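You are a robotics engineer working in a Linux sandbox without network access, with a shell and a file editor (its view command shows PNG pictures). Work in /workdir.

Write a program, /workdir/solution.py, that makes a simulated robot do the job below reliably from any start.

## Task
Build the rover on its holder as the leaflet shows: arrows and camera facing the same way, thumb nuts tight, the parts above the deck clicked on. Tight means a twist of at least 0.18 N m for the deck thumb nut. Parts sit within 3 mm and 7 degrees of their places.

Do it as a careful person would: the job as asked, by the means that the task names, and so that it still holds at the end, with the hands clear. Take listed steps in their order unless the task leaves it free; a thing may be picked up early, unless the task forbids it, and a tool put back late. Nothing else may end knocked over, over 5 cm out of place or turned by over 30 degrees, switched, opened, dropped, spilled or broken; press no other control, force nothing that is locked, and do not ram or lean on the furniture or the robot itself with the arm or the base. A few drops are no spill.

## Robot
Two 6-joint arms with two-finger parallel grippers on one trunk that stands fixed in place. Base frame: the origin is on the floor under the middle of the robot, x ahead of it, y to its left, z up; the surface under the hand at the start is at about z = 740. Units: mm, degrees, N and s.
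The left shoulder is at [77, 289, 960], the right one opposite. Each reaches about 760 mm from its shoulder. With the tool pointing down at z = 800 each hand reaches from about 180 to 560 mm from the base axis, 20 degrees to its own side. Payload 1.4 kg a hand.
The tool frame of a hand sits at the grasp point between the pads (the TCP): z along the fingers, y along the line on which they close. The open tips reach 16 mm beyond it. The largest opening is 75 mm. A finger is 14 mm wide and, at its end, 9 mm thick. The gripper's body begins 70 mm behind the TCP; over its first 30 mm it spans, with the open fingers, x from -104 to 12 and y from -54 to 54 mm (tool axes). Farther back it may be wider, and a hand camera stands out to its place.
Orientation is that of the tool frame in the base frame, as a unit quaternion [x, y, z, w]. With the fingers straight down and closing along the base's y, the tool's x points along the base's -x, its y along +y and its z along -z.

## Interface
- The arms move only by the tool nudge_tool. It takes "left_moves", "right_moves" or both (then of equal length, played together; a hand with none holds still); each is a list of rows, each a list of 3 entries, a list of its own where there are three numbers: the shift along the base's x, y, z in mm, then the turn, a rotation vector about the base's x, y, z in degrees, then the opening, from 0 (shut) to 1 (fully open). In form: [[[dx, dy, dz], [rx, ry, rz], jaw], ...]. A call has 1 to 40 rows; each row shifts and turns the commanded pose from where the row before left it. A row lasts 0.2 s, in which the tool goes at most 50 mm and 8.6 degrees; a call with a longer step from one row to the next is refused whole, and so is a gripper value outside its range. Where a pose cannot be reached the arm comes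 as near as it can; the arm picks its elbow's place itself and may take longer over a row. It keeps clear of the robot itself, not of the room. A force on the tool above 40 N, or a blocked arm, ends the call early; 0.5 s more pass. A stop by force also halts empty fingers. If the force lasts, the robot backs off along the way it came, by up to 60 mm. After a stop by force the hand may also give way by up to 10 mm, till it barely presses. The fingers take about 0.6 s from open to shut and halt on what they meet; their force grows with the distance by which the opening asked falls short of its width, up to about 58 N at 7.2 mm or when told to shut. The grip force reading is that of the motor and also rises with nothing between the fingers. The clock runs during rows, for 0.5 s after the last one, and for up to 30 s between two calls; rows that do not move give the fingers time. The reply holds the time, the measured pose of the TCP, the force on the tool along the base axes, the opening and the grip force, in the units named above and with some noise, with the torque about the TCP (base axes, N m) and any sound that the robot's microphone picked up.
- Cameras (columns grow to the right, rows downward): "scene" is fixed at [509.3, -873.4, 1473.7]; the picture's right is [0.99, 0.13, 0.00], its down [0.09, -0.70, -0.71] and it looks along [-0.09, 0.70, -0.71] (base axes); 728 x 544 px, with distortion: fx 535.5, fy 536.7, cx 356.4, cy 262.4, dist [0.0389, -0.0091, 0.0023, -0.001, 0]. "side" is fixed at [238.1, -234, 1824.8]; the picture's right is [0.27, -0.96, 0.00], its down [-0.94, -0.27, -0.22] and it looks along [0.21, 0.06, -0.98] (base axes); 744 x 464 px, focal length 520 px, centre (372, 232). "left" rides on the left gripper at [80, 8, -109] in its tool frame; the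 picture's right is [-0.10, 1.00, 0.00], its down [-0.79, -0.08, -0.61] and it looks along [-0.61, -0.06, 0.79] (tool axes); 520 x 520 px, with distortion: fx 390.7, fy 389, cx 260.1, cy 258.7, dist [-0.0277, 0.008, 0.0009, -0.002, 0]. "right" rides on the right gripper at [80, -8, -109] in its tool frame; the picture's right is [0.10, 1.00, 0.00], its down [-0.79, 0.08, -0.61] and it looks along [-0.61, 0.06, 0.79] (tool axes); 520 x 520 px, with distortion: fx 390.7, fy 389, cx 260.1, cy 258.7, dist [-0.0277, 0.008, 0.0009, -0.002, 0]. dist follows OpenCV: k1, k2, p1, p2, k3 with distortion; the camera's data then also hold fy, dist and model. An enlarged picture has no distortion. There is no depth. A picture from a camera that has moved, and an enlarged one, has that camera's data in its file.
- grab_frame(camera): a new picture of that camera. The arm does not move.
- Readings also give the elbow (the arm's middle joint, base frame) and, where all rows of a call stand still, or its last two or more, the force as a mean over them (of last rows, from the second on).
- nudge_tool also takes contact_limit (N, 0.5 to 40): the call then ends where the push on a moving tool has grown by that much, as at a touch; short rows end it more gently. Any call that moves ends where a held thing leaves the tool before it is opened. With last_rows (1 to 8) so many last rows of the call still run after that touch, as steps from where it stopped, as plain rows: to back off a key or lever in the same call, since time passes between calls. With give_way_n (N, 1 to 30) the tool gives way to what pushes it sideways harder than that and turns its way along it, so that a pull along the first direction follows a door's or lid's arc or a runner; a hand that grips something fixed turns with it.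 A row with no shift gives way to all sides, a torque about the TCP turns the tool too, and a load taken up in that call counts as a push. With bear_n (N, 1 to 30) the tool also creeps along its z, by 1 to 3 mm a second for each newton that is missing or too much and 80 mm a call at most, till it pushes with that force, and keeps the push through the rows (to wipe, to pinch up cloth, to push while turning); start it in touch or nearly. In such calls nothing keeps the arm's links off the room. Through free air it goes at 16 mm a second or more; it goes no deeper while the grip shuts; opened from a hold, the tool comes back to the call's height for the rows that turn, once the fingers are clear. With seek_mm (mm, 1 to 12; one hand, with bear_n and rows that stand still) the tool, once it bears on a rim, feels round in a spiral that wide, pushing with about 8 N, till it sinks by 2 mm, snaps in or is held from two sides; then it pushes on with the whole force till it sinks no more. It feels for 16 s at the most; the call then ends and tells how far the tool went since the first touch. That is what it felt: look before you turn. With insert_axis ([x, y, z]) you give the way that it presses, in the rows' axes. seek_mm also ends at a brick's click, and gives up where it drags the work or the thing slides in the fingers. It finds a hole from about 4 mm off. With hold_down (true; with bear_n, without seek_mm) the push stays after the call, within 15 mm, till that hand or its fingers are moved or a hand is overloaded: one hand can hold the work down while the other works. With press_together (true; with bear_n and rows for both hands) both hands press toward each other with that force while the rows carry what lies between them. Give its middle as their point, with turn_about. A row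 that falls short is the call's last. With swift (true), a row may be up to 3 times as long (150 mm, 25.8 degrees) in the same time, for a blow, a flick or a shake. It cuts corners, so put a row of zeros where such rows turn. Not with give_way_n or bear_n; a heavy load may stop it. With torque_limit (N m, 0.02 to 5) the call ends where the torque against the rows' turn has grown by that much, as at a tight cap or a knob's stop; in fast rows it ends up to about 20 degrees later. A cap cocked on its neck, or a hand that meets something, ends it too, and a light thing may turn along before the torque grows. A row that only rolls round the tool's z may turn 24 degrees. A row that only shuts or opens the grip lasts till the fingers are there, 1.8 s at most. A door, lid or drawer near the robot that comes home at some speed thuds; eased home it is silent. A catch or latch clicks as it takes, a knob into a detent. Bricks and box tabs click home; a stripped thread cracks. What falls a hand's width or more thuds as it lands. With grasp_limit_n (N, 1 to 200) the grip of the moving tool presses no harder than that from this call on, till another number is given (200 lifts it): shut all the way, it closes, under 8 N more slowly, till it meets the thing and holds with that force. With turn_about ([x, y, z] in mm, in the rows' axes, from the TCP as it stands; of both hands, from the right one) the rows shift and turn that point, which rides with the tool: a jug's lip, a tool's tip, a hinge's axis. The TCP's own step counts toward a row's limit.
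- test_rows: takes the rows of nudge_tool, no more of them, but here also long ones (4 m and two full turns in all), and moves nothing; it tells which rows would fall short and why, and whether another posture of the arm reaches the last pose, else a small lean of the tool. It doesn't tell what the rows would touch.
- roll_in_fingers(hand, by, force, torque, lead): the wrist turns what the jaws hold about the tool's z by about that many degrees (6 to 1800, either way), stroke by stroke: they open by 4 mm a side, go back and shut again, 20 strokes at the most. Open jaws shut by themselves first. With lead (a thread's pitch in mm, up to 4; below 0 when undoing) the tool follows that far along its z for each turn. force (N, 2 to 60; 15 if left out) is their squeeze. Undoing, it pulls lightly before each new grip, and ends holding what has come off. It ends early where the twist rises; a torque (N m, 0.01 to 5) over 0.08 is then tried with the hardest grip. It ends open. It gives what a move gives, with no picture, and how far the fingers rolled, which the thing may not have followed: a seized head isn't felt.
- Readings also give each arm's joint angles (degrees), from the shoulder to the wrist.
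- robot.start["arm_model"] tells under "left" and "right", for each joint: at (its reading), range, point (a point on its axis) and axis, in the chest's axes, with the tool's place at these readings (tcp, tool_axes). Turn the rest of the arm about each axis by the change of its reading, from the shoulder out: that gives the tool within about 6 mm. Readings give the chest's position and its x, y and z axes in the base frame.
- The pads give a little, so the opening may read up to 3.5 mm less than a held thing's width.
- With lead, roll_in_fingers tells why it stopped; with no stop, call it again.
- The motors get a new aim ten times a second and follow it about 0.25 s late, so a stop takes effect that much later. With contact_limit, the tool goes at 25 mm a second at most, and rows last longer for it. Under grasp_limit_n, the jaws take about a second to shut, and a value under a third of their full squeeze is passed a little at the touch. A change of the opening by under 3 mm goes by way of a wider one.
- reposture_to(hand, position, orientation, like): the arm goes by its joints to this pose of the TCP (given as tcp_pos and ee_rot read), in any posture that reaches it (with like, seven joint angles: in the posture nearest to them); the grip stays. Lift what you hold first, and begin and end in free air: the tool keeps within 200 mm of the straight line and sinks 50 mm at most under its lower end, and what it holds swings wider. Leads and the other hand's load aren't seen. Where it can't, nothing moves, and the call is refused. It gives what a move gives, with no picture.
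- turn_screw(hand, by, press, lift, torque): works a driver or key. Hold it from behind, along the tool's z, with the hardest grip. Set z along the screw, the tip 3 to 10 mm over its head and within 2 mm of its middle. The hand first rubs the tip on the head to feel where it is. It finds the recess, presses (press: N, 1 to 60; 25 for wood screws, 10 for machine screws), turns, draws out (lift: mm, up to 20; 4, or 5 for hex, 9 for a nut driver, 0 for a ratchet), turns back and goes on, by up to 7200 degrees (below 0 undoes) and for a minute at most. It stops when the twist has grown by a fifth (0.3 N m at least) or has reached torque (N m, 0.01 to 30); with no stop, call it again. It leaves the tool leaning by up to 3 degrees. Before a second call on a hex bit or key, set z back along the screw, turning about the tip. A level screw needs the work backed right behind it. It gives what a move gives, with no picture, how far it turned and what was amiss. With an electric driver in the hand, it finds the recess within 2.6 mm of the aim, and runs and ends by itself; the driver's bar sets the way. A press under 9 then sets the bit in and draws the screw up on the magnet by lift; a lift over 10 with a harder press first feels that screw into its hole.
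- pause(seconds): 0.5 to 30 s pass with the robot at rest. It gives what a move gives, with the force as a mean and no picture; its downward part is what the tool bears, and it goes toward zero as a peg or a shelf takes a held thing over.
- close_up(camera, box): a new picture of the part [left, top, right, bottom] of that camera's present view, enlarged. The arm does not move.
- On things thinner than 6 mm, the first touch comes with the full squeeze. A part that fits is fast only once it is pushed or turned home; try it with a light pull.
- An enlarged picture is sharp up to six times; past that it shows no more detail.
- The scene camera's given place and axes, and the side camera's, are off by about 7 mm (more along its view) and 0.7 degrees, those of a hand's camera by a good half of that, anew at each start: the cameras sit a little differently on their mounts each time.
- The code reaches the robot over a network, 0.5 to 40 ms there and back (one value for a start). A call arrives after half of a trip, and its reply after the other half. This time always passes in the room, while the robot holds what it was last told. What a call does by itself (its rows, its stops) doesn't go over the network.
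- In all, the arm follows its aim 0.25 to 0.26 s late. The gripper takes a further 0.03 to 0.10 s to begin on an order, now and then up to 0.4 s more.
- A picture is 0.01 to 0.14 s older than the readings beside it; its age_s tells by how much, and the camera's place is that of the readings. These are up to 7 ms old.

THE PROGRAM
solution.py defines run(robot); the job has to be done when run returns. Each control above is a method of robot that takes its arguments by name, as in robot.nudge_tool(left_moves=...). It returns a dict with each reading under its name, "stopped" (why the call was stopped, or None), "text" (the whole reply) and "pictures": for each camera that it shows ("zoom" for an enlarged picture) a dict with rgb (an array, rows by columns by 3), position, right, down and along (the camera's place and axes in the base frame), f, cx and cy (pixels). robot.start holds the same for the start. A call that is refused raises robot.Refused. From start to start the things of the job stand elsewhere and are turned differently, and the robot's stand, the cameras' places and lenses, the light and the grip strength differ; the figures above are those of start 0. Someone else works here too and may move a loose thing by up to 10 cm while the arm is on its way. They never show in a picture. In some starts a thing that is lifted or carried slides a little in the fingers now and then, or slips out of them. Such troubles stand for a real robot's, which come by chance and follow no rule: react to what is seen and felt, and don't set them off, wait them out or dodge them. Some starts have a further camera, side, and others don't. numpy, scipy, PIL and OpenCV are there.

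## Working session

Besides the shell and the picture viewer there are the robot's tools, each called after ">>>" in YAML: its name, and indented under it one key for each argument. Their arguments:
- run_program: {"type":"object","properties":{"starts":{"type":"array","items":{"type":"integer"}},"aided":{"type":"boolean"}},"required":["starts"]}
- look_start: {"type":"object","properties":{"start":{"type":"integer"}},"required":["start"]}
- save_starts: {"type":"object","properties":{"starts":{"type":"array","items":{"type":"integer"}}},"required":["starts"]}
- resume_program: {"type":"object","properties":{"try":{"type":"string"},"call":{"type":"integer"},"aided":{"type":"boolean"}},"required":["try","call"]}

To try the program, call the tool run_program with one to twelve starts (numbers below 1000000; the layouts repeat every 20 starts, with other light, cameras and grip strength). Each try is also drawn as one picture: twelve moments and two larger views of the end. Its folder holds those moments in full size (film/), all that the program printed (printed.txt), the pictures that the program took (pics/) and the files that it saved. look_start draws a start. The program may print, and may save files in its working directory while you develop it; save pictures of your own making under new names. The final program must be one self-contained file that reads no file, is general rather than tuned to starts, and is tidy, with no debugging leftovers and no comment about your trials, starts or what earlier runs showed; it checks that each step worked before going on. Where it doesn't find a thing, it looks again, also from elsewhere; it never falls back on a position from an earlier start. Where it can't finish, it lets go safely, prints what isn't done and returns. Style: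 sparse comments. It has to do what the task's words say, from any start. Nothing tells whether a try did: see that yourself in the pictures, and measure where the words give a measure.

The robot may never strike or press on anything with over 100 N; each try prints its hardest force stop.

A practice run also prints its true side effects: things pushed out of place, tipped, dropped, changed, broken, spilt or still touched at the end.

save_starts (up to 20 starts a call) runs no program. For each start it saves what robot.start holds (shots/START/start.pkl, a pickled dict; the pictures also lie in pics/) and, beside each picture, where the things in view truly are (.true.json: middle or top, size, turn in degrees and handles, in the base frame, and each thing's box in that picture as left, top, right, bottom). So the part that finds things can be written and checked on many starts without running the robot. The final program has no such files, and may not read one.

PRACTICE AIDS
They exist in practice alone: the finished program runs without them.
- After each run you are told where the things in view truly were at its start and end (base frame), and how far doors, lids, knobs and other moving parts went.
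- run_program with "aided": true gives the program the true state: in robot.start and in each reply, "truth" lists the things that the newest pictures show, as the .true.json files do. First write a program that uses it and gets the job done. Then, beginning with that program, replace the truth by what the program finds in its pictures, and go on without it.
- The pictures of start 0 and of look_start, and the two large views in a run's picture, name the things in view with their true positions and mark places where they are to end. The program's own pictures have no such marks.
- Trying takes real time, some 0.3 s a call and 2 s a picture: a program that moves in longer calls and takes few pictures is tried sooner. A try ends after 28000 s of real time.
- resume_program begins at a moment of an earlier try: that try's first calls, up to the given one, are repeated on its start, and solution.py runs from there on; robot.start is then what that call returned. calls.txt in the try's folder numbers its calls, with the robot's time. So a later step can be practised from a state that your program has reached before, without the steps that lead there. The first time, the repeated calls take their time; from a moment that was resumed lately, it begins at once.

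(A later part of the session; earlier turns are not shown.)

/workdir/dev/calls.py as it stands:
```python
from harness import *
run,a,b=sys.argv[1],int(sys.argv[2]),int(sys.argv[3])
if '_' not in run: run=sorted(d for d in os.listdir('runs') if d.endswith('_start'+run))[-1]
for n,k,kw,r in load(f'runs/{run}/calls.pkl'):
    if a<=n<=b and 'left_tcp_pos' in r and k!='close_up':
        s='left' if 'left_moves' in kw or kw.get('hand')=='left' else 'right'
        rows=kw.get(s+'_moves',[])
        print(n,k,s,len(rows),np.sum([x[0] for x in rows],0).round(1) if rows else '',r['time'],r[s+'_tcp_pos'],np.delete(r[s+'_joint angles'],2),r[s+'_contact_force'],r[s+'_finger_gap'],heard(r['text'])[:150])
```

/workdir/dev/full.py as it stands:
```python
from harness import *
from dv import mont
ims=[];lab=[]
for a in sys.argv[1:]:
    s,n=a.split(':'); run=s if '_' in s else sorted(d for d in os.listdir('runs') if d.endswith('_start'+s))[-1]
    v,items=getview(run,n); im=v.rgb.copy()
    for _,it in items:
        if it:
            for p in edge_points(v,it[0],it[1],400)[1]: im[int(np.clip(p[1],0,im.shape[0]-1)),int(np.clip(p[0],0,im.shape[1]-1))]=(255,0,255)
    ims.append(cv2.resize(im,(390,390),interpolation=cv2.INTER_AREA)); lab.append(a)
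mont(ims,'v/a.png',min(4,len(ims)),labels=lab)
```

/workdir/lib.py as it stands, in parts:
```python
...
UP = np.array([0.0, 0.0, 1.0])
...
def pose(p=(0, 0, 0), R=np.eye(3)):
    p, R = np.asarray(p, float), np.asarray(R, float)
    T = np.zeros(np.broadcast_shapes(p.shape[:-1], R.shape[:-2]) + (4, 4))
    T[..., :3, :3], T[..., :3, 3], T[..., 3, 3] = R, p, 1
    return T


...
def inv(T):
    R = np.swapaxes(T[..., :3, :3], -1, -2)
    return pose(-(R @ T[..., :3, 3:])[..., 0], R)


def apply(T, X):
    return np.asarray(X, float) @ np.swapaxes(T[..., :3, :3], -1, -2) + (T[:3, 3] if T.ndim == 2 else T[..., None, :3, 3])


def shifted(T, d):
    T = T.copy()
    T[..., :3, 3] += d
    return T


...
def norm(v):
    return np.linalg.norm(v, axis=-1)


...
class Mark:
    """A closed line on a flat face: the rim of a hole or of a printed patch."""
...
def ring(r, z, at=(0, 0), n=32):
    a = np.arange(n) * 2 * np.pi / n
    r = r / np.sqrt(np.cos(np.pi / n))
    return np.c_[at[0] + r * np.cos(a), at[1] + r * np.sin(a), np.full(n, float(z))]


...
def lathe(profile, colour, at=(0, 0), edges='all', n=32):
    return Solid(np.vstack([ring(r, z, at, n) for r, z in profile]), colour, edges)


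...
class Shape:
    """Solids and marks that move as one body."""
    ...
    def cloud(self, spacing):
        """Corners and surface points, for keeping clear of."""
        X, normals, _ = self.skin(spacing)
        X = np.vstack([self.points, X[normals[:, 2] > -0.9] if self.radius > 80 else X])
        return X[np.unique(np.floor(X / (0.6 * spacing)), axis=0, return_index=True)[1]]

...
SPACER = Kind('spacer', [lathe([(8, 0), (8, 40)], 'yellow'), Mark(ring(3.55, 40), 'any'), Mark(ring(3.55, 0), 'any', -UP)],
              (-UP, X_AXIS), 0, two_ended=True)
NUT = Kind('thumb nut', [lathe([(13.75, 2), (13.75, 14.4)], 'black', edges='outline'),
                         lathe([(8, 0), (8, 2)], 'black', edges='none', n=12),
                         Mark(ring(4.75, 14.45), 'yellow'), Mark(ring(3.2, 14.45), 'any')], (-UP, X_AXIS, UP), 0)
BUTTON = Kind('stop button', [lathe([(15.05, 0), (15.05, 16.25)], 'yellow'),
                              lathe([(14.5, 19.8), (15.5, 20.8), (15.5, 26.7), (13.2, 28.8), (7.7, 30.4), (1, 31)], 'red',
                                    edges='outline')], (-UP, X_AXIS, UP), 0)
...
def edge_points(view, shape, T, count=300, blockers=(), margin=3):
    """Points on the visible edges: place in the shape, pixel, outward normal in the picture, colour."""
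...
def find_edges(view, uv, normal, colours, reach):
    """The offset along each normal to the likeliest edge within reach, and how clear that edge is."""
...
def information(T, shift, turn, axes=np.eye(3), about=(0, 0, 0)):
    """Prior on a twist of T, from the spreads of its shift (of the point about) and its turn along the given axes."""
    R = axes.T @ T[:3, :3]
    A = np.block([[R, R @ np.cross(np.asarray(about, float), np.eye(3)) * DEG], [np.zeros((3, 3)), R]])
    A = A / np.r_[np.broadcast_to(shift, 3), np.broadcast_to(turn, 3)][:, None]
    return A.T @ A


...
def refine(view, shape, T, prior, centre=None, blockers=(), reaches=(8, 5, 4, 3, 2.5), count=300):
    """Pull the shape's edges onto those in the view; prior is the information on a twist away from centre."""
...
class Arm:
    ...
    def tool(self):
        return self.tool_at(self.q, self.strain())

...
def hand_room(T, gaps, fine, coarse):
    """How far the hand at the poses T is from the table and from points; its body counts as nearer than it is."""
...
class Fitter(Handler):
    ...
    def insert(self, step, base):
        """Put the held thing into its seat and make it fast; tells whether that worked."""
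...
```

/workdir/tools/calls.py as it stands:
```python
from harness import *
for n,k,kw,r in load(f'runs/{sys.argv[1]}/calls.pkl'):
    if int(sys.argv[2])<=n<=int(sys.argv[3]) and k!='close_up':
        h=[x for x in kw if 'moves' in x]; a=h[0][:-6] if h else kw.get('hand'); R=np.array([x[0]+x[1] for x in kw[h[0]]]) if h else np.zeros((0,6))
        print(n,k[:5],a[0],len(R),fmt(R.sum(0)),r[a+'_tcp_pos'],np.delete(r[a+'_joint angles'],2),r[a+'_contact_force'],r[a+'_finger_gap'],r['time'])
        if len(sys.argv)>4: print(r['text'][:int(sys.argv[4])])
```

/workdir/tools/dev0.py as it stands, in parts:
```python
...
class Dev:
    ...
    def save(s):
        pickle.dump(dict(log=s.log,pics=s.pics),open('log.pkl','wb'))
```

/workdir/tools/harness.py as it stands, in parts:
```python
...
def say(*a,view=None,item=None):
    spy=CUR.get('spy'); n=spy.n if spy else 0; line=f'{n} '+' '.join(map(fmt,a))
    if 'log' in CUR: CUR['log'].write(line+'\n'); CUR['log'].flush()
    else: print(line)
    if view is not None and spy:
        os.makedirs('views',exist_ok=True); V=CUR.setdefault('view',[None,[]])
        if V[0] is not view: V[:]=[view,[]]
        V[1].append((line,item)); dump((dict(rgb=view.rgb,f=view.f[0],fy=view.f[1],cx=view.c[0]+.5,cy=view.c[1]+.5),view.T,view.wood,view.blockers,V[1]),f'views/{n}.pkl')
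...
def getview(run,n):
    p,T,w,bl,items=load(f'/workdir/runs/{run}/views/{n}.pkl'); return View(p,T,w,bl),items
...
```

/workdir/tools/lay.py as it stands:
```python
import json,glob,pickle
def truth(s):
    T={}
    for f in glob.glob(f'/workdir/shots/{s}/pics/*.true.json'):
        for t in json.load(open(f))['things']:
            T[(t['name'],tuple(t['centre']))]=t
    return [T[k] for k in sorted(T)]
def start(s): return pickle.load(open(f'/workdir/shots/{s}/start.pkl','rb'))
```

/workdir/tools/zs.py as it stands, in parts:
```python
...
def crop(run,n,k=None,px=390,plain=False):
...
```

View /workdir/v/a.png

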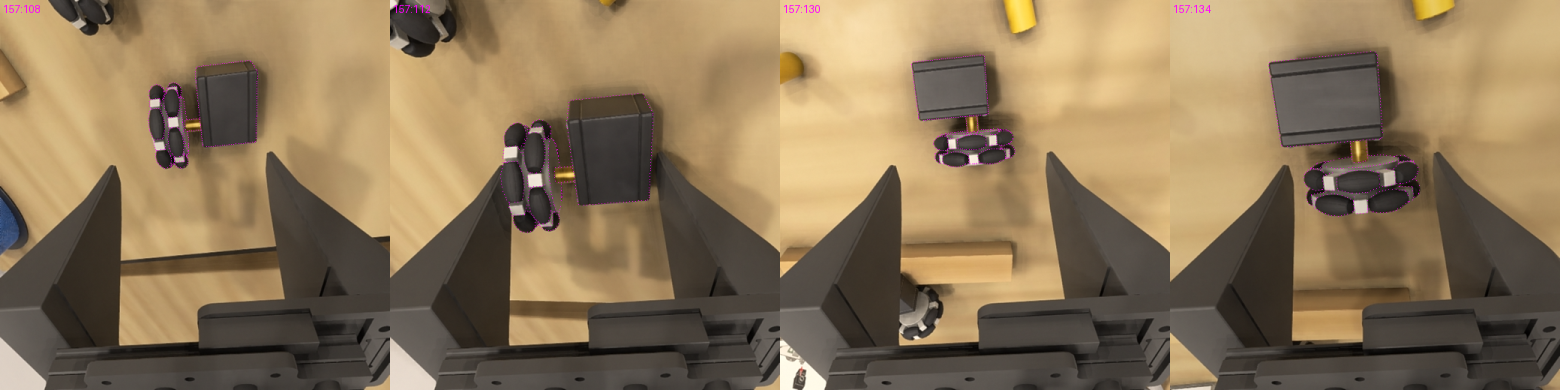

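```bash
cd /workdir && awk '$1>=97 && $1<=108' runs/037_start157/say.txt | cut -c1-150; ./py dev/calls.py 157 97 130 | cut -c1-190; ./py dev/full.py 157:101 157:103 157:105 157:117
```

```text
97 == wheel drive [439.3 235.9 761.9] left seat 1 1.74 19.98 7.50 215.50 False
101 refit wheel drive [-0.6 0.6 4.9 0.1 -1.7 -0.2] 0.79 0.91 1.00
101 refit wheel drive [0.2 1.2 5.2 -0.9 -1.3 -0.1] 0.73 0.93 0.97
101 refit spacer [-1.1 3.0 0.6 0.7 0.6 3.3] 0.94 1.00 0.89
103 at grasp [-1.0 -0.5 19.1 0.1 -0.5 -0.0] 0.86 0.92
105 at grasp [-0.1 13.9 6.7 -2.9 -0.7 1.3] 0.19 0.64
106 == wheel drive [443.4 339.9 766.9] left seat 1 1.74 19.79 0.00 235.60 False
108 refit wheel drive [-0.2 -1.2 -0.2 -0.6 0.3 0.8] 0.83 0.90 1.00
97 nudge_tool right 8 [ 0.5  1.5 53.8] 215.5 [441.7, -129.6, 838.7] [ 21.2  34.2  91.8  45.6  69.9 -63. ] [-0.2, 0.0, -0.8] 49.2 
98 nudge_tool right 19 [-181.8 -319.6  128.1] 223.1 [272.3, -447.2, 977.2] [-29.9   5.1  99.9  75.1  89.9 -29.9] [2.0, -1.4, 0.6] 49.2 
99 reposture_to left 0  223.8 [268.6, 447.2, 976.9] [-30.2   4.6 100.6  75.1  90.2 -30.1] [0.8, 0.3, -0.2] 75.1 
100 nudge_tool left 19 [ 155.9 -222.4 -156.1] 228.2 [425.7, 229.7, 831.4] [  2.5  15.8 127.4  17.1  86.4  92. ] [0.2, 0.4, 1.9] 75.1 
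102 nudge_tool left 9 [ 16.3  -2.4 -33.2] 231.1 [430.9, 224.2, 791.9] [  6.1  22.5 128.6   9.3  92.7  94.9] [-1.8, 0.4, 0.9] 75.1 
104 nudge_tool left 8 [  4.7  -0.8 -18. ] 233.3 [451.0, 222.8, 783.9] [  6.1  25.9 127.2   4.   92.9  94.8] [-1.0, -0.8, 2.7] 74.7 
106 nudge_tool left 8 [-7.1 -1.  52.2] 235.6 [438.8, 223.0, 822.1] [  6.3  17.3 128.3  11.3  93.   95.3] [2.1, 0.6, -0.8] 74.8 
107 nudge_tool left 11 [ -3.  115.2   4.4] 238.8 [430.9, 335.8, 830.5] [-15.5  22.5 116.   25.4  79.8  53.2] [-3.1, -1.7, 0.1] 74.8 
109 nudge_tool left 9 [ 10.6  -3.4 -42.9] 241.7 [438.4, 332.0, 789.5] [-14.4  29.1 117.6  16.9  80.5  55.2] [-2.2, -0.8, 0.0] 74.8 
111 nudge_tool left 7 [  4.7  -2.8 -17.7] 243.8 [441.7, 329.8, 771.9] [-14.   32.3 117.6  13.7  80.4  55.4] [-1.9, 0.6, 1.3] 74.8 
113 nudge_tool left 1 [0. 0. 0.] 245.0 [443.0, 329.9, 772.1] [-13.9  32.4 117.3  13.8  80.4  55.4] [-3.0, 0.5, 0.8] 65.2 
114 nudge_tool left 1 [0. 0. 0.] 245.9 [443.2, 329.8, 772.1] [-13.9  32.4 117.2  13.8  80.5  55.6] [-2.4, -0.3, 2.0] 64.7 
115 nudge_tool left 6 [ 6.   1.1 58.1] 247.7 [443.0, 330.2, 811.2] [-14.   26.7 115.2  21.8  80.4  55.6] [-0.1, 0.2, -3.2] 64.7 
116 nudge_tool left 38 [ -51.6 -396.5   -6.4] 255.9 [402.7, -66.4, 830.7] [ 52.3  55.6  57.1  65.8  91.3 -98.4] [0.3, -0.3, 0.8] 64.7 
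118 nudge_tool left 10 [ -4.8  -0.9 -30.2] 258.7 [398.3, -68.3, 807.0] [ 53.1  56.7  60.8  61.   92.1 -97.2] [0.2, -0.6, 4.5] 64.7 
119 nudge_tool left 7 [-1.8  1.2 19. ] 260.6 [399.3, -66.8, 807.9] [ 52.8  56.3  61.2  60.8  91.7 -97. ] [3.2, -3.8, 1.8] 64.7 
120 nudge_tool left 7 [  0.2  -4.7 -14.6] 262.6 [397.8, -68.7, 806.7] [ 53.   57.2  59.7  62.   91.7 -97.2] [-2.2, 3.3, 2.6] 64.7 
121 nudge_tool left 7 [ 0.7 10.8 15.4] 264.5 [398.2, -64.3, 807.8] [ 52.7  56.6  60.6  62.   91.7 -96.8] [2.4, -4.5, 1.3] 64.7 
122 nudge_tool left 7 [  1.7 -13.8 -14.5] 266.4 [399.4, -68.0, 800.1] [ 52.8  57.9  60.   61.1  91.5 -97.5] [-2.4, 4.5, -0.7] 64.6 
123 nudge_tool left 6 [-12.2   9.7 -21.2] 268.2 [398.7, -68.2, 798.8] [ 52.8  57.9  60.1  61.   91.3 -97.5] [1.9, -2.0, 7.4] 64.6 
125 nudge_tool left 2 [14.2 -6.5 27.5] 269.4 [400.4, -67.4, 800.6] [ 52.7  57.8  60.1  61.   91.5 -97.5] [0.3, -1.6, 1.9] 64.6 
126 nudge_tool left 1 [0. 0. 0.] 270.3 [400.3, -67.5, 800.7] [ 52.7  57.8  60.1  61.   91.5 -97.5] [0.5, -0.5, -0.2] 74.9 
127 nudge_tool left 8 [ 4.4 -2.1 57.8] 272.4 [401.0, -66.5, 843.1] [ 52.6  54.9  55.7  67.9  91.6 -97.6] [1.4, -0.7, -1.9] 74.9 
128 reposture_to left 0  273.6 [401.0, -66.6, 843.3] [ 52.6  54.9  55.7  67.9  91.6 -97.6] [0.2, 0.9, -1.3] 74.9 
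129 nudge_tool left 27 [ 60.6 296.6  -9.4] 279.6 [463.4, 224.6, 840.8] [10.  48.3 68.4 65.6 91.1  9.2] [4.7, -0.6, -0.7] 74.9 
```

View /workdir/v/a.png

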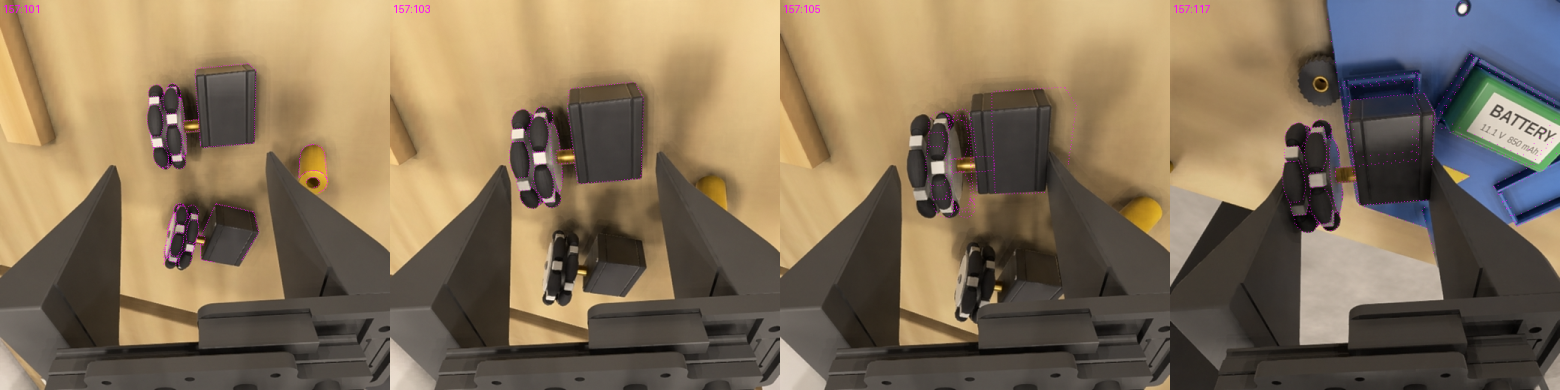

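```bash
cd /workdir && cat > dev/t1.py <<'E'
from harness import *
v,items=getview('037_start157',101); sp=[i for l,i in items if 'spacer' in l][0]
for n in (101,103,105):
    v,items=getview('037_start157',n); sh,tool=v.blockers[0]
    X=apply(inv(tool),apply(sp[1],ring(8,40,n=16))); k=np.argmin(np.abs(X[:,1]))
    print(n,tool[:3,3],'spacer top',apply(inv(tool),apply(sp[1],[[0,0,40]])),X[k],hand_room(tool[None],75,apply(sp[1],SPACER.shape.cloud(5)),apply(sp[1],SPACER.shape.cloud(12))))
    if n==103:
        dr=items[0][1][1]; 
        for dz in (6,12,19):
            t=tool@pose((0,0,dz)); print(dz,hand_room(t[None],75,apply(sp[1],SPACER.shape.cloud(5)),apply(sp[1],SPACER.shape.cloud(12))), hand_room(shifted(tool,-dz*UP)[None],75,apply(sp[1],SPACER.shape.cloud(5)),apply(sp[1],SPACER.shape.cloud(12))))
E
./py dev/t1.py; ls runs/037_start157/film; python3 -c "
from PIL import Image
import glob
f=sorted(glob.glob('/workdir/runs/037_start157/film/*'))
im=Image.open([x for x in f if '286' in x or '03' in x.split('/')[-1][:3]][0]); print(im.size); w,h=im.size; im.crop((int(w*.25),int(h*.35),int(w*.8),int(h*.95))).resize((1000,int(1000*h*.6/(w*.55))),Image.LANCZOS).save('/workdir/v/a.png')"
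```

```text
101 [421.67 244.97 837.58] spacer top [[-27.35  70.56  33.84]] [-27.81  62.91  36.39] [15.]
103 [426.47 239.   797.49] spacer top [[-29.38  62.16  -3.34]] [-29.7   54.51  -0.76] [14.7]
6 [13.3] [11.36]
12 [11.45] [7.68]
19 [9.11] [4.12]
105 [447.61 237.86 789.81] spacer top [[-30.16  78.39 -22.34]] [-30.47  70.91 -19.31] [15.]
00_0s.png
01_49s.png
02_180s.png
03_286s.png
04_449s.png
05_689s.png
06_1080s.png
07_1334s.png
08_1653s.png
09_2044s.png
10_2793s.png
11_3248s.png
(640, 400)
```

View /workdir/v/a.png

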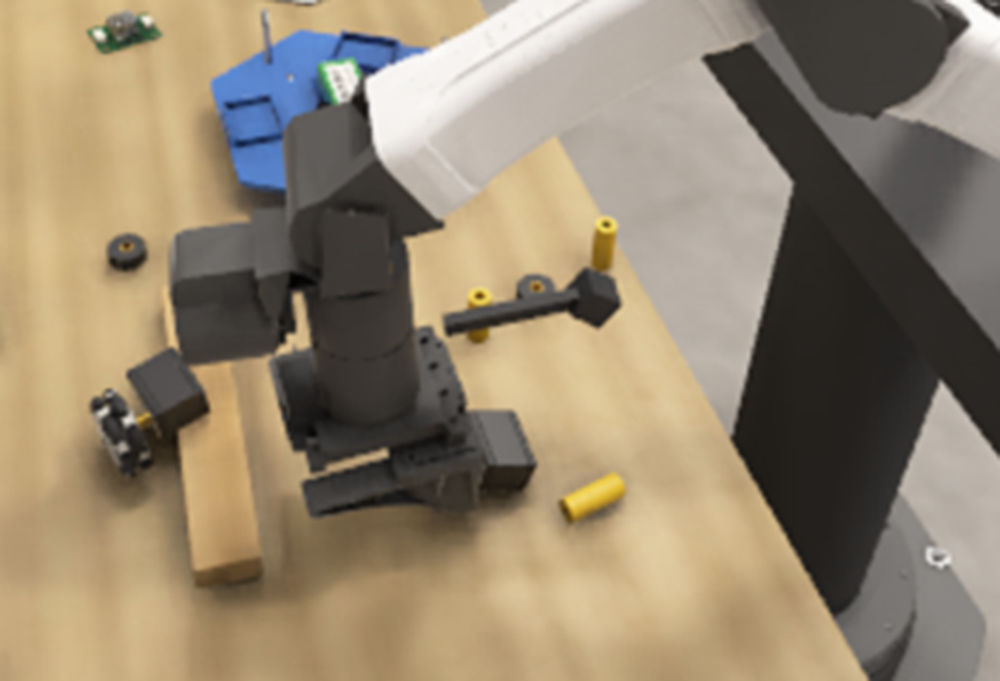

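```bash
cd /workdir && sed -n 95,257p src/30_fit.py; grep -n "def lathe" -A8 src/20_shape.py
```

```text
        maps = []
        for c, s in spin(2, np.arange(8) * 22.5)[:, :2, 0].tolist():
            along = xx * (c * c) + xy * (2 * c * s) + yy * (s * s)
            share = along / (xx + yy + 1e-6)
            m = along / (along + 0.02) * share * share * share
            m = cv2.dilate(m, cv2.getStructuringElement(cv2.MORPH_ELLIPSE, (int(blur) | 1,) * 2))
            maps.append(cv2.GaussianBlur(m, (0, 0), blur / 2))
        return np.array(maps)


def look_up(image, uv):
    maps = uv.reshape(-1, 2).astype(np.float32)
    pad = -len(maps) % 256
    maps = np.vstack([maps, np.zeros((pad, 2), np.float32)]).reshape(-1, 256, 2)
    out = cv2.remap(image, maps, None, cv2.INTER_LINEAR, borderMode=cv2.BORDER_REPLICATE)
    return out.reshape((-1,) + image.shape[2:])[:uv.size // 2].reshape(uv.shape[:-1] + image.shape[2:])


def pick_pixels(view, maps, which, uv):
    u, v = (np.clip(uv[..., i].round().astype(int), 0, view.size[i] - 1) for i in (0, 1))
    return maps[which, v, u]


def edge_points(view, shape, T, count=300, blockers=(), margin=3):
    """Points on the visible edges: place in the shape, pixel, outward normal in the picture, colour."""
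    eye = apply(inv(T), view.T[:3, 3])
    E = shape.edges
    front = np.einsum('ij,ikj->ik', eye - E[:, 0], E[:, 2:]) > 0
    use = np.nonzero((front[:, 0] != front[:, 1]) | (front.all(1) & shape.sharp))[0]
    ends = view.project(apply(T, E[use, :2].reshape(-1, 3))).reshape(-1, 2, 2)
    lengths = norm(np.diff(ends.clip(-100, view.size + 100), axis=1)[:, 0]) + 1e-6
    total = np.cumsum(lengths)
    s = np.arange(0.5, total[-1], max(2.0, total[-1] / (2 * count))) if len(use) else np.zeros(0)
    k = np.searchsorted(total, s)
    X = E[use[k], 1] + (E[use[k], 0] - E[use[k], 1]) * ((total[k] - s) / lengths[k])[:, None]
    uv = view.project(apply(T, X))
    keep = np.nonzero(view.inside(uv, margin))[0]
    keep = keep[~view.hidden(apply(T, X[keep]), blockers)]
    keep = keep[~shape.hides(eye, X[keep])]
    k, X, uv = k[keep], X[keep], uv[keep]
    normal = unit((ends[k, 1] - ends[k, 0])[:, ::-1] * [1, -1])
    outward = np.sum(normal * (uv - view.project(apply(T, shape.middles[use[k]]))), 1)
    return X, uv, normal * np.where(outward < 0, -1, 1)[:, None], shape.colours[use[k]]


def face_points(view, shape, T, fineness=10):
    """Points on the faces turned to the camera: place in the world, colour, and the area in mm2 that each shows."""
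    spacing = shape.radius / fineness
    X, normals, colours = shape.skin(spacing)
    eye = apply(inv(T), view.T[:3, 3])
    facing = np.sum(normals * unit(eye - X), 1)
    keep = np.nonzero((facing > 0.05) & (colours != COLOURS.index('any')))[0]
    keep = keep[~shape.hides(eye, X[keep])]
    return apply(T, X[keep]), colours[keep], facing[keep] * spacing ** 2


def find_edges(view, uv, normal, colours, reach):
    """The offset along each normal to the likeliest edge within reach, and how clear that edge is."""
    step = max(0.5, reach / 12)
    blur = 0.8 if step < 1.2 else 1.6
    s = np.arange(-int((reach + 2) / step), int((reach + 2) / step) + 1) * step
    line = uv[:, None] + s[:, None] * normal[:, None]
    side = normal[:, None, ::-1] * [1, -1]
    tones = view.tones(blur)
    g = norm(sum(look_up(tones, line + k * side + normal[:, None] * blur) -
                 look_up(tones, line + k * side - normal[:, None] * blur) for k in (-2, 0, 2)) / 3)
    peak = np.zeros_like(g, bool)
    peak[:, 1:-1] = (g[:, 1:-1] >= g[:, :-2]) & (g[:, 1:-1] > g[:, 2:])
    within = pick_pixels(view, view.shares(), colours[:, None], line - 2 * normal[:, None])
    clear = g * g / (g * g + 0.012) * peak * view.inside(line, 1) * (0.3 + 0.7 * within)
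    best = np.argmax(clear * np.sqrt(g) * np.exp(-(s / reach) ** 2), 1).clip(1, len(s) - 2)
    a, b, c = (g[np.arange(len(g)), best + k] for k in (-1, 0, 1))
    fine = np.clip((a - c) / np.minimum(2 * (a - 2 * b + c), -1e-6), -0.5, 0.5)
    return s[best] + fine * step, clear[np.arange(len(g)), best]


def pixel_slopes(view, T, X, normal):
    """How the points move along their normals as the pose twists (in its own axes)."""
    M = inv(view.T) @ T
    C = apply(M, X)
    n = normal * view.f
    d = (np.c_[n, -np.sum(n * C[:, :2], 1) / C[:, 2]] / C[:, 2:]) @ M[:3, :3]
    return np.c_[d, np.cross(X, d) * DEG]


def information(T, shift, turn, axes=np.eye(3), about=(0, 0, 0)):
    """Prior on a twist of T, from the spreads of its shift (of the point about) and its turn along the given axes."""
    R = axes.T @ T[:3, :3]
    A = np.block([[R, R @ np.cross(np.asarray(about, float), np.eye(3)) * DEG], [np.zeros((3, 3)), R]])
    A = A / np.r_[np.broadcast_to(shift, 3), np.broadcast_to(turn, 3)][:, None]
    return A.T @ A


class Fit:
    """A fitted pose, the picture's information on it, and the shares of its edges found, colours matched, faces seen."""

    def __init__(self, view, shape, T, blockers=(), info=np.zeros((6, 6)), found=0.0):
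        self.T, self.info, self.found = T, info, found
        X, colours, area = face_points(view, shape, T)
        uv = view.project(X)
        shown = area * (view.inside(uv) & ~view.hidden(X, blockers))
        self.area = shown.sum()
        self.seen = self.area / max(area.sum(), 1)
        self.match = shown @ pick_pixels(view, view.shares(), colours, uv) / max(self.area, 1)
        self.wooden = shown @ pick_pixels(view, view.shares(), 0, uv) / max(self.area, 1)
        self.score = self.found * self.match


def refine(view, shape, T, prior, centre=None, blockers=(), reaches=(8, 5, 4, 3, 2.5), count=300):
    """Pull the shape's edges onto those in the view; prior is the information on a twist away from centre."""
    centre = T if centre is None else centre
    for reach in reaches:
        X, uv, normal, colours = edge_points(view, shape, T, count, blockers)
        if len(X) < 8:
            return Fit(view, shape, T, blockers)
        offset, clear = find_edges(view, uv, normal, colours, reach)
        J = pixel_slopes(view, T, X, normal)
        away, step = pose_twist(inv(centre) @ T), np.zeros(6)
        for width in np.array([1, 0.6, 0.4, 0.3]) * reach + 0.3:
            w = clear * min(1, 40 / len(X)) / (1 + ((offset - J @ step) / width) ** 2) ** 2 / (0.4 + 0.08 * reach) ** 2
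            info = J.T @ (J * w[:, None])
            step = np.linalg.solve(info + prior, J.T @ (w * offset) - prior @ away)
        T = T @ twist_pose(step)
    near = np.abs(offset - J @ step) < np.clip(0.4 * view.scale(T[:3, 3]), 1.0, 2.0)
    return Fit(view, shape, T, blockers, info, np.mean(np.minimum(2 * clear, 1) * near))


def slide(view, shape, poses, span, taken=(), level=True):
    """Shift each pose by up to span mm to where colours and edges suit best; gives the poses, the best first."""
    scale = view.scale(apply(poses[0], shape.centre))
    step = int(np.clip(max(span * scale / 16, shape.radius * scale / 50), 1, 8))
    n = max(1, int(span * scale / step))
    g = np.arange(-n, n + 1) * step
    blank = view.cover(view.blockers + list(taken))[::step, ::step]

    def windows(maps, unknown):
        maps = np.pad(np.where(blank, np.float32(unknown), maps[:, ::step, ::step]),
                      [(0, 0)] + [(2 * n + 1, 2 * n + 1)] * 2, constant_values=unknown)
        return np.lib.stride_tricks.sliding_window_view(maps, (2 * n + 1,) * 2, (1, 2))

    def gather(maps, which, uv, weights):
        u, v = np.clip(np.round(uv / step).astype(int) + n + 1, 0, np.array(maps.shape[2:0:-1]) - 1).T
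        return np.einsum('i,ijk->jk', (weights / weights.sum()).astype(np.float32), maps[which, v, u])

    shares, edges = windows(view.shares(), 0.45), windows(view.contrast(min(2 * step, 8)), 0.1)
    bare = View(dict(rgb=view.rgb, f=view.f[0], fy=view.f[1], cx=view.c[0] + 0.5, cy=view.c[1] + 0.5), view.T, view.wood)
    results = []
    for T in poses:
        X, colours, area = face_points(view, shape, T, 7)
        _, uv, normal, _ = edge_points(bare, shape, T, 100, margin=-span * scale)
        if len(uv) < 8 or not len(X):
            continue
        which = np.round(np.arctan2(normal[:, 1], normal[:, 0]) * 8 / np.pi).astype(int) % 8
        score = gather(edges, which, uv, np.ones(len(uv))) + gather(shares, colours, view.project(X), area)
        score *= 1 - 0.03 * (g[:, None] ** 2 + g ** 2) / (span * scale) ** 2
        j, i = np.unravel_index(np.argmax(score), score.shape)
        middle = apply(T, shape.centre)
        across = view.T[:3, :3] @ [g[i], g[j], 0] / view.scale(middle)
        moved = view.at_height(view.project(middle + across), middle[2]) - middle if level else across
        results.append((score[j, i], shifted(T, moved)))
    return [T for _, T in sorted(results, key=lambda r: -r[0])] or list(poses)


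50:def lathe(profile, colour, at=(0, 0), edges='all', n=32):
51-    return Solid(np.vstack([ring(r, z, at, n) for r, z in profile]), colour, edges)
52-
53-
54-def block(hx, hy, z0, z1, colour, at=(0, 0), round_=0.0, edges='all'):
55-    corners = np.vstack([square(hx - round_, hy - round_, z, at) for z in (z0 + round_, z1 - round_)])
56-    if round_:
57-        signs = np.sign(corners - corners.mean(0))
58-        steps = unit([s for s in itertools.product((0, 1), repeat=3) if any(s)])
```

```bash
cd /workdir && cat > dev/reshape.py <<'E'
from harness import *
import glob,random
kind=sys.argv[1]
def button(p): return Shape([lathe([(p[0],0),(p[0],p[1])],'yellow'),lathe([(p[2]-p[7],p[3]),(p[2],p[3]+p[7]),(p[2],p[4]),(p[8],p[9]),(p[5],p[6])],'red',edges='outline')])
def nut(p): return Shape([lathe([(p[0]-p[6],p[1]),(p[0],p[1]+p[6]),(p[0],p[2]-p[7]),(p[0]-p[7],p[2])],'black',edges='outline'),lathe([(p[3],0),(p[3],p[1])],'black',edges='none',n=12),Mark(ring(p[4],p[2]+.05),'yellow'),Mark(ring(p[5],p[2]+.05),'any')])
make,p,K,fixed={'button':(button,[15.05,16.25,15.5,21.7,27.2,8.7,31.3,.3,13,29.2],BUTTON,[0]),'nut':(nut,[13.75,2,14.4,8,4.75,3.2,.3,.3],NUT,[3])}[kind]
V=[]
for r in sorted(glob.glob('runs/037_*'))+sorted(glob.glob('runs/036_*')):
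    L=[l.split() for l in open(r+'/say.txt')]; cur=None; got=0
    for l in L:
        if len(l)>2 and l[1]=='==': cur=' '.join(l[2:5])
        if cur and K.name in cur and len(l)>2 and l[1] in('at','hold') and (l[2]=='grasp' or l[1]=='hold') and (got<3 or '159' in r and got<6):
            v,items=getview(r[5:],l[0]); it=[i for s,i in items if i and i[0] is K.shape]
            if it and float(l[-2 if l[1]=='at' else -3])>.4: V.append((v,it[0][1],r[-3:]+':'+l[0],l[1])); got+=1
print(len(V))
def score(p,show=False):
    sh=make(p); S=[]
    for i,(v,T,name,what) in enumerate(V):
        f=refine(v,sh,T,information(T,5,1.0,about=sh.centre),reaches=(5,3,2.5),count=200)
        X,uv,n,c=edge_points(v,sh,f.T,200); o,cl=find_edges(v,uv,n,c,3)
        S.append(np.mean(np.minimum(2*cl,1)*np.exp(-(o/.9)**2)))
        if show: S[-1]=(what=='hold',norm(apply(f.T,sh.centre)-v.T[:3,3])-norm(apply(T,sh.centre)-v.T[:3,3]),f.found)
    return np.array(S) if show else np.mean(S)
p=np.array(p,float); best=score(p); print(best)
for step in (.6,.3,.15):
    for k in range(len(p)):
        if k in fixed: continue
        for d in (step,-step):
            moved=False
            while True:
                q=p.copy(); q[k]+=d
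                if q.min()<0.01: break
                s=score(q)
                if s<=best+2e-4: break
                p,best,moved=q,s,True
            if moved: break
    print(step,p,best,flush=True)
S=score(p,True); print('held',S[S[:,0]==1].mean(0),'table',S[S[:,0]==0].mean(0))
E
./py dev/reshape.py button > /tmp/b.txt & sleep 3; timeout 560 ./py dev/reshape.py nut; wait; cat /tmp/b.txt
```

```text
60
0.7274632147270144
0.6 [13.75  3.2  14.4   8.    4.75  3.2   0.3   0.9 ] 0.7562116931798655
0.3 [13.75  2.9  14.4   8.    4.75  3.2   0.3   0.9 ] 0.7581374567287911
0.15 [13.6   3.05 14.4   8.    4.75  3.05  0.15  0.75] 0.767608825428375
held [ 1.   -3.82  0.92] table [ 0.   -3.77  0.86]
51
0.608774494166166
0.6 [15.05 17.45 15.5  21.1  27.2   6.3  31.3   0.3  13.   29.2 ] 0.6569419609985028
0.3 [15.05 16.55 15.8  21.1  26.9   6.3  31.    0.3  13.3  29.2 ] 0.707742029626555
0.15 [15.05 16.4  15.8  20.95 26.9   6.3  31.    0.15 13.3  29.2 ] 0.709741537732102
held [1.   2.01 0.87] table [0.   0.58 0.79]
```

```bash
cd /workdir && python3 - <<'E'
import sys; sys.path.insert(0,'tools')
from lay import *
seen=set()
for s in (1,2,5):
  for t in truth(s):
    if t['name'] not in seen: seen.add(t['name']); print({k:v for k,v in t.items() if k not in('box',)})
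E
grep -h -A9 "== stop button" runs/03[67]_*/say.txt | grep closed | awk '{print $3}' | tr '\n' ' '; cat dev/contact.py | head -40
```

```text
{'name': 'battery pack', 'centre': [402.0, 150.0, 752.0], 'size': [66.0, 32.0, 24.0], 'yaw': -96.0, 'tilt': 0, 'foot_top_z': [740.0, 764.0]}
{'name': 'camera mast', 'centre': [605.0, -375.0, 787.0], 'size': [34.0, 34.0, 95.0], 'yaw': -7.0, 'tilt': 0, 'foot_top_z': [740.0, 835.0]}
{'name': 'deck spacer', 'centre': [321.0, -143.0, 760.0], 'size': [16.0, 16.0, 40.0], 'yaw': 103.0, 'tilt': 0, 'foot_top_z': [740.0, 780.0]}
{'name': 'deck thumb nut', 'centre': [339.0, 24.0, 747.0], 'size': [28.0, 28.0, 15.0], 'yaw': -2.0, 'tilt': 0, 'foot_top_z': [740.0, 755.0]}
{'name': 'driver board', 'centre': [614.0, -277.0, 749.0], 'size': [56.0, 40.0, 18.0], 'yaw': 63.0, 'tilt': 0, 'foot_top_z': [740.0, 758.0]}
{'name': 'mast camera', 'centre': [726.0, -422.0, 763.0], 'size': [34.0, 27.0, 46.0], 'yaw': -168.0, 'tilt': 0, 'foot_top_z': [740.0, 786.0]}
{'name': 'rover chassis', 'centre': [450.0, -130.0, 793.0], 'size': [229.0, 198.0, 59.0], 'yaw': -90.0, 'tilt': 0, 'foot_top_z': [764.0, 823.0]}
{'name': 'rover deck', 'centre': [425.0, -425.0, 754.0], 'size': [229.0, 198.0, 27.0], 'yaw': -84.0, 'tilt': 0, 'foot_top_z': [740.0, 767.0]}
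{'name': 'stop button', 'centre': [532.0, -590.0, 755.0], 'size': [31.0, 31.0, 31.0], 'yaw': 27.0, 'tilt': 0, 'foot_top_z': [740.0, 771.0]}
{'name': 'wheel drive', 'centre': [471.0, 313.0, 762.0], 'size': [66.0, 62.0, 56.0], 'yaw': 142.0, 'tilt': 19, 'foot_top_z': [725.0, 799.0]}
-1.50 -1.50 -1.70 -1.60 -1.50 -1.30 -1.80 -1.60 -1.50 -1.40 -1.40 -1.30 -1.90 -1.30 -1.60 -1.90 -1.70 -1.70 -1.70 -1.60 -1.40 -1.80 from harness import *
import glob,re
H={'spacer':53.3,'thumb':9.3,'stop':10,'driver':7,'mast':23,'camera':9,'deck':13.3}
nums=lambda s:[np.array(x.split(),float) for x in re.findall(r'\[(.*?)\]',s)]
rows=[]
for d in sorted(glob.glob('runs/03[67]_start*')):
    L=[l.rstrip() for l in open(d+'/say.txt')]; kind=None; i=0
    for i,l in enumerate(L):
        w=l.split()
        if len(w)<3: continue
        if w[1]=='==': kind=w[2]; arm='left' in l
        if w[1]=='base' and kind in H and i+1<len(L) and L[i+1].split()[1]=='at' and 'grasp' not in L[i+1]:
            n=int(w[0]); b=nums(l)[0]; a=nums(L[i+1])[0]; j=i+2; R=[]
            while L[j].split()[1]=='rub': R.append(nums(L[j])[0]); j+=1
            try: v,items=getview(d.split('/')[1],n)
            except Exception: continue
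            held=items[0][1][1][:3,3]; s=held-[0,0,22]-v.T[:3,3]; h=unit(s[:2]); tan=norm(s[:2])/-s[2]; c=np.array([-h[1],h[0]])
            if a[2]<H[kind]-8: rows.append((d[-3:],kind,n,arm,np.nan,tan,b[2],a[:2]@h,a[:2]@c,'direct')); continue
            if R and R[-1][2]<a[2]-2: rows.append((d[-3:],kind,n,arm,a[2]-H[kind],tan,b[2],R[-1][:2]@h,R[-1][:2]@c,f'drop{len(R)}'))
            elif R: rows.append((d[-3:],kind,n,arm,a[2]-H[kind],tan,b[2],np.mean(R,0)[:2]@h,np.mean(R,0)[:2]@c,f'stay{len(R)}'))
pickle.dump(rows,open('/tmp/contact.pkl','wb'))
for k in H:
    r=[x for x in rows if x[1]==k]; print(k,len(r),'direct',sum(x[-1]=='direct' for x in r))
    for x in sorted([x for x in r if x[-1][:4]=='drop'],key=lambda x:x[4]): print('   ',x[0],x[2],'L' if x[3] else 'R',*[f'{v:5.1f}' for v in x[4:9]],x[9])
    print('    stay dz',np.round(np.percentile([x[4] for x in r if x[-1][:4]=='stay'] or [0],[5,25,50,75,95]),1))
```

```bash
cd /workdir && awk '$1>=940 && $1<=942' runs/037_start143/say.txt | cut -c1-150 | head -5; grep -h "LOST" runs/03[67]_*/say.txt | awk '{ $1=""; print }' | awk '{z=$NF; gsub("]","",z); if (z>785) print}' | sort | tr '\n' ';'; cat dev/fake.py; cat tools/ed.py
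```

```text
940 == stop button [722.9 -557.6 755.3] right seat None 8.68 57.23 57.50 2142.70 False
942 refit stop button [4.1 -0.8 2.7 -0.6 0.1 -3.6] 0.83 0.90 1.00
942 FAILED Traceback (most recent call last):
 LOST battery [414.8 -142.9 854.4]; LOST deck [425.9 -329.0 869.6]; LOST deck [464.7 -384.7 799.6]; LOST spacer [412.6 -172.3 846.5]; LOST wheel drive [339.0 -10.8 811.9]; LOST wheel drive [465.6 141.2 812.0]; LOST wheel drive [480.7 227.1 845.7]; LOST wheel drive [512.8 169.2 808.7]; LOST wheel drive [514.7 136.4 803.7]; LOST wheel drive [539.7 203.1 813.5]; LOST wheel drive [541.6 75.1 806.7]; LOST wheel drive [542.5 89.7 824.7];# offline: planning part of make_room for all layouts
from harness import *
sys.path.insert(0,'dev'); from worlds import world
class R: t=0
for s in map(int,sys.argv[1:]):
    b=world(s); w=b.world; out=[]; t0=time.time(); lib.say=lambda *a,**k:None
    for a in b.arms: a.robot=R
    def take(m): b.move=m; out.append(f'{m.thing.kind.name[-6:]}>{m.arm.name[0]}{m.cost:.1f}'); return True
    def put(planned=True): b.move.thing.T=b.move.goal
    def drag(th):
        r=best_drag(w,b.arms,th,b.chassis.T); out.append(f'{th.kind.name[-6:]} drag {r[3][:2].round() if r else "**NONE**"}')
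        if r: th.T=shifted(th.T,r[3])
        return bool(r)
    b.take,b.put_down,b.drag=take,put,drag; b.hunt=lambda *a,**k:False
    for st in STEPS[1:]: b.make_room(st)
    out.append(f'| {time.time()-t0:.0f}s |'); n=0
    try:
      for st in STEPS:
        for i in range(12):
            seats=b.open_seats(st)
            if not seats: break
            m,k=choose(w,b.arms,st,w.loose(st.kind),seats,b.chassis.T)
            if m is None: b.free(w.loose(st.kind)); continue
            n+=1; m.thing.T=m.goal
            if m.cost>4.4: out.append(f'{st.kind.name[-6:]} c{m.cost:.1f}')
            if k is not None: m.thing.T=seats[k]; m.thing.loose=False; b.fitted[st.kind,k]=m.thing
        else: out.append('**LOOP**'); break
    except Unfinished as e: out.append(f'**{e}**')
    print(s,n,f'{time.time()-t0:.0f}s','; '.join(out),flush=True)
import re
def sub(f,a,b,n=1):
    s=open(f).read(); assert a in s,(f,a[:60]); open(f,'w').write(s.replace(a,b) if n==0 else s.replace(a,b,n))
def between(f,a,b,new):
    s=open(f).read(); i=s.index(a); j=s.index(b,i) if b else len(s); open(f,'w').write(s[:i]+new+s[j:])
```

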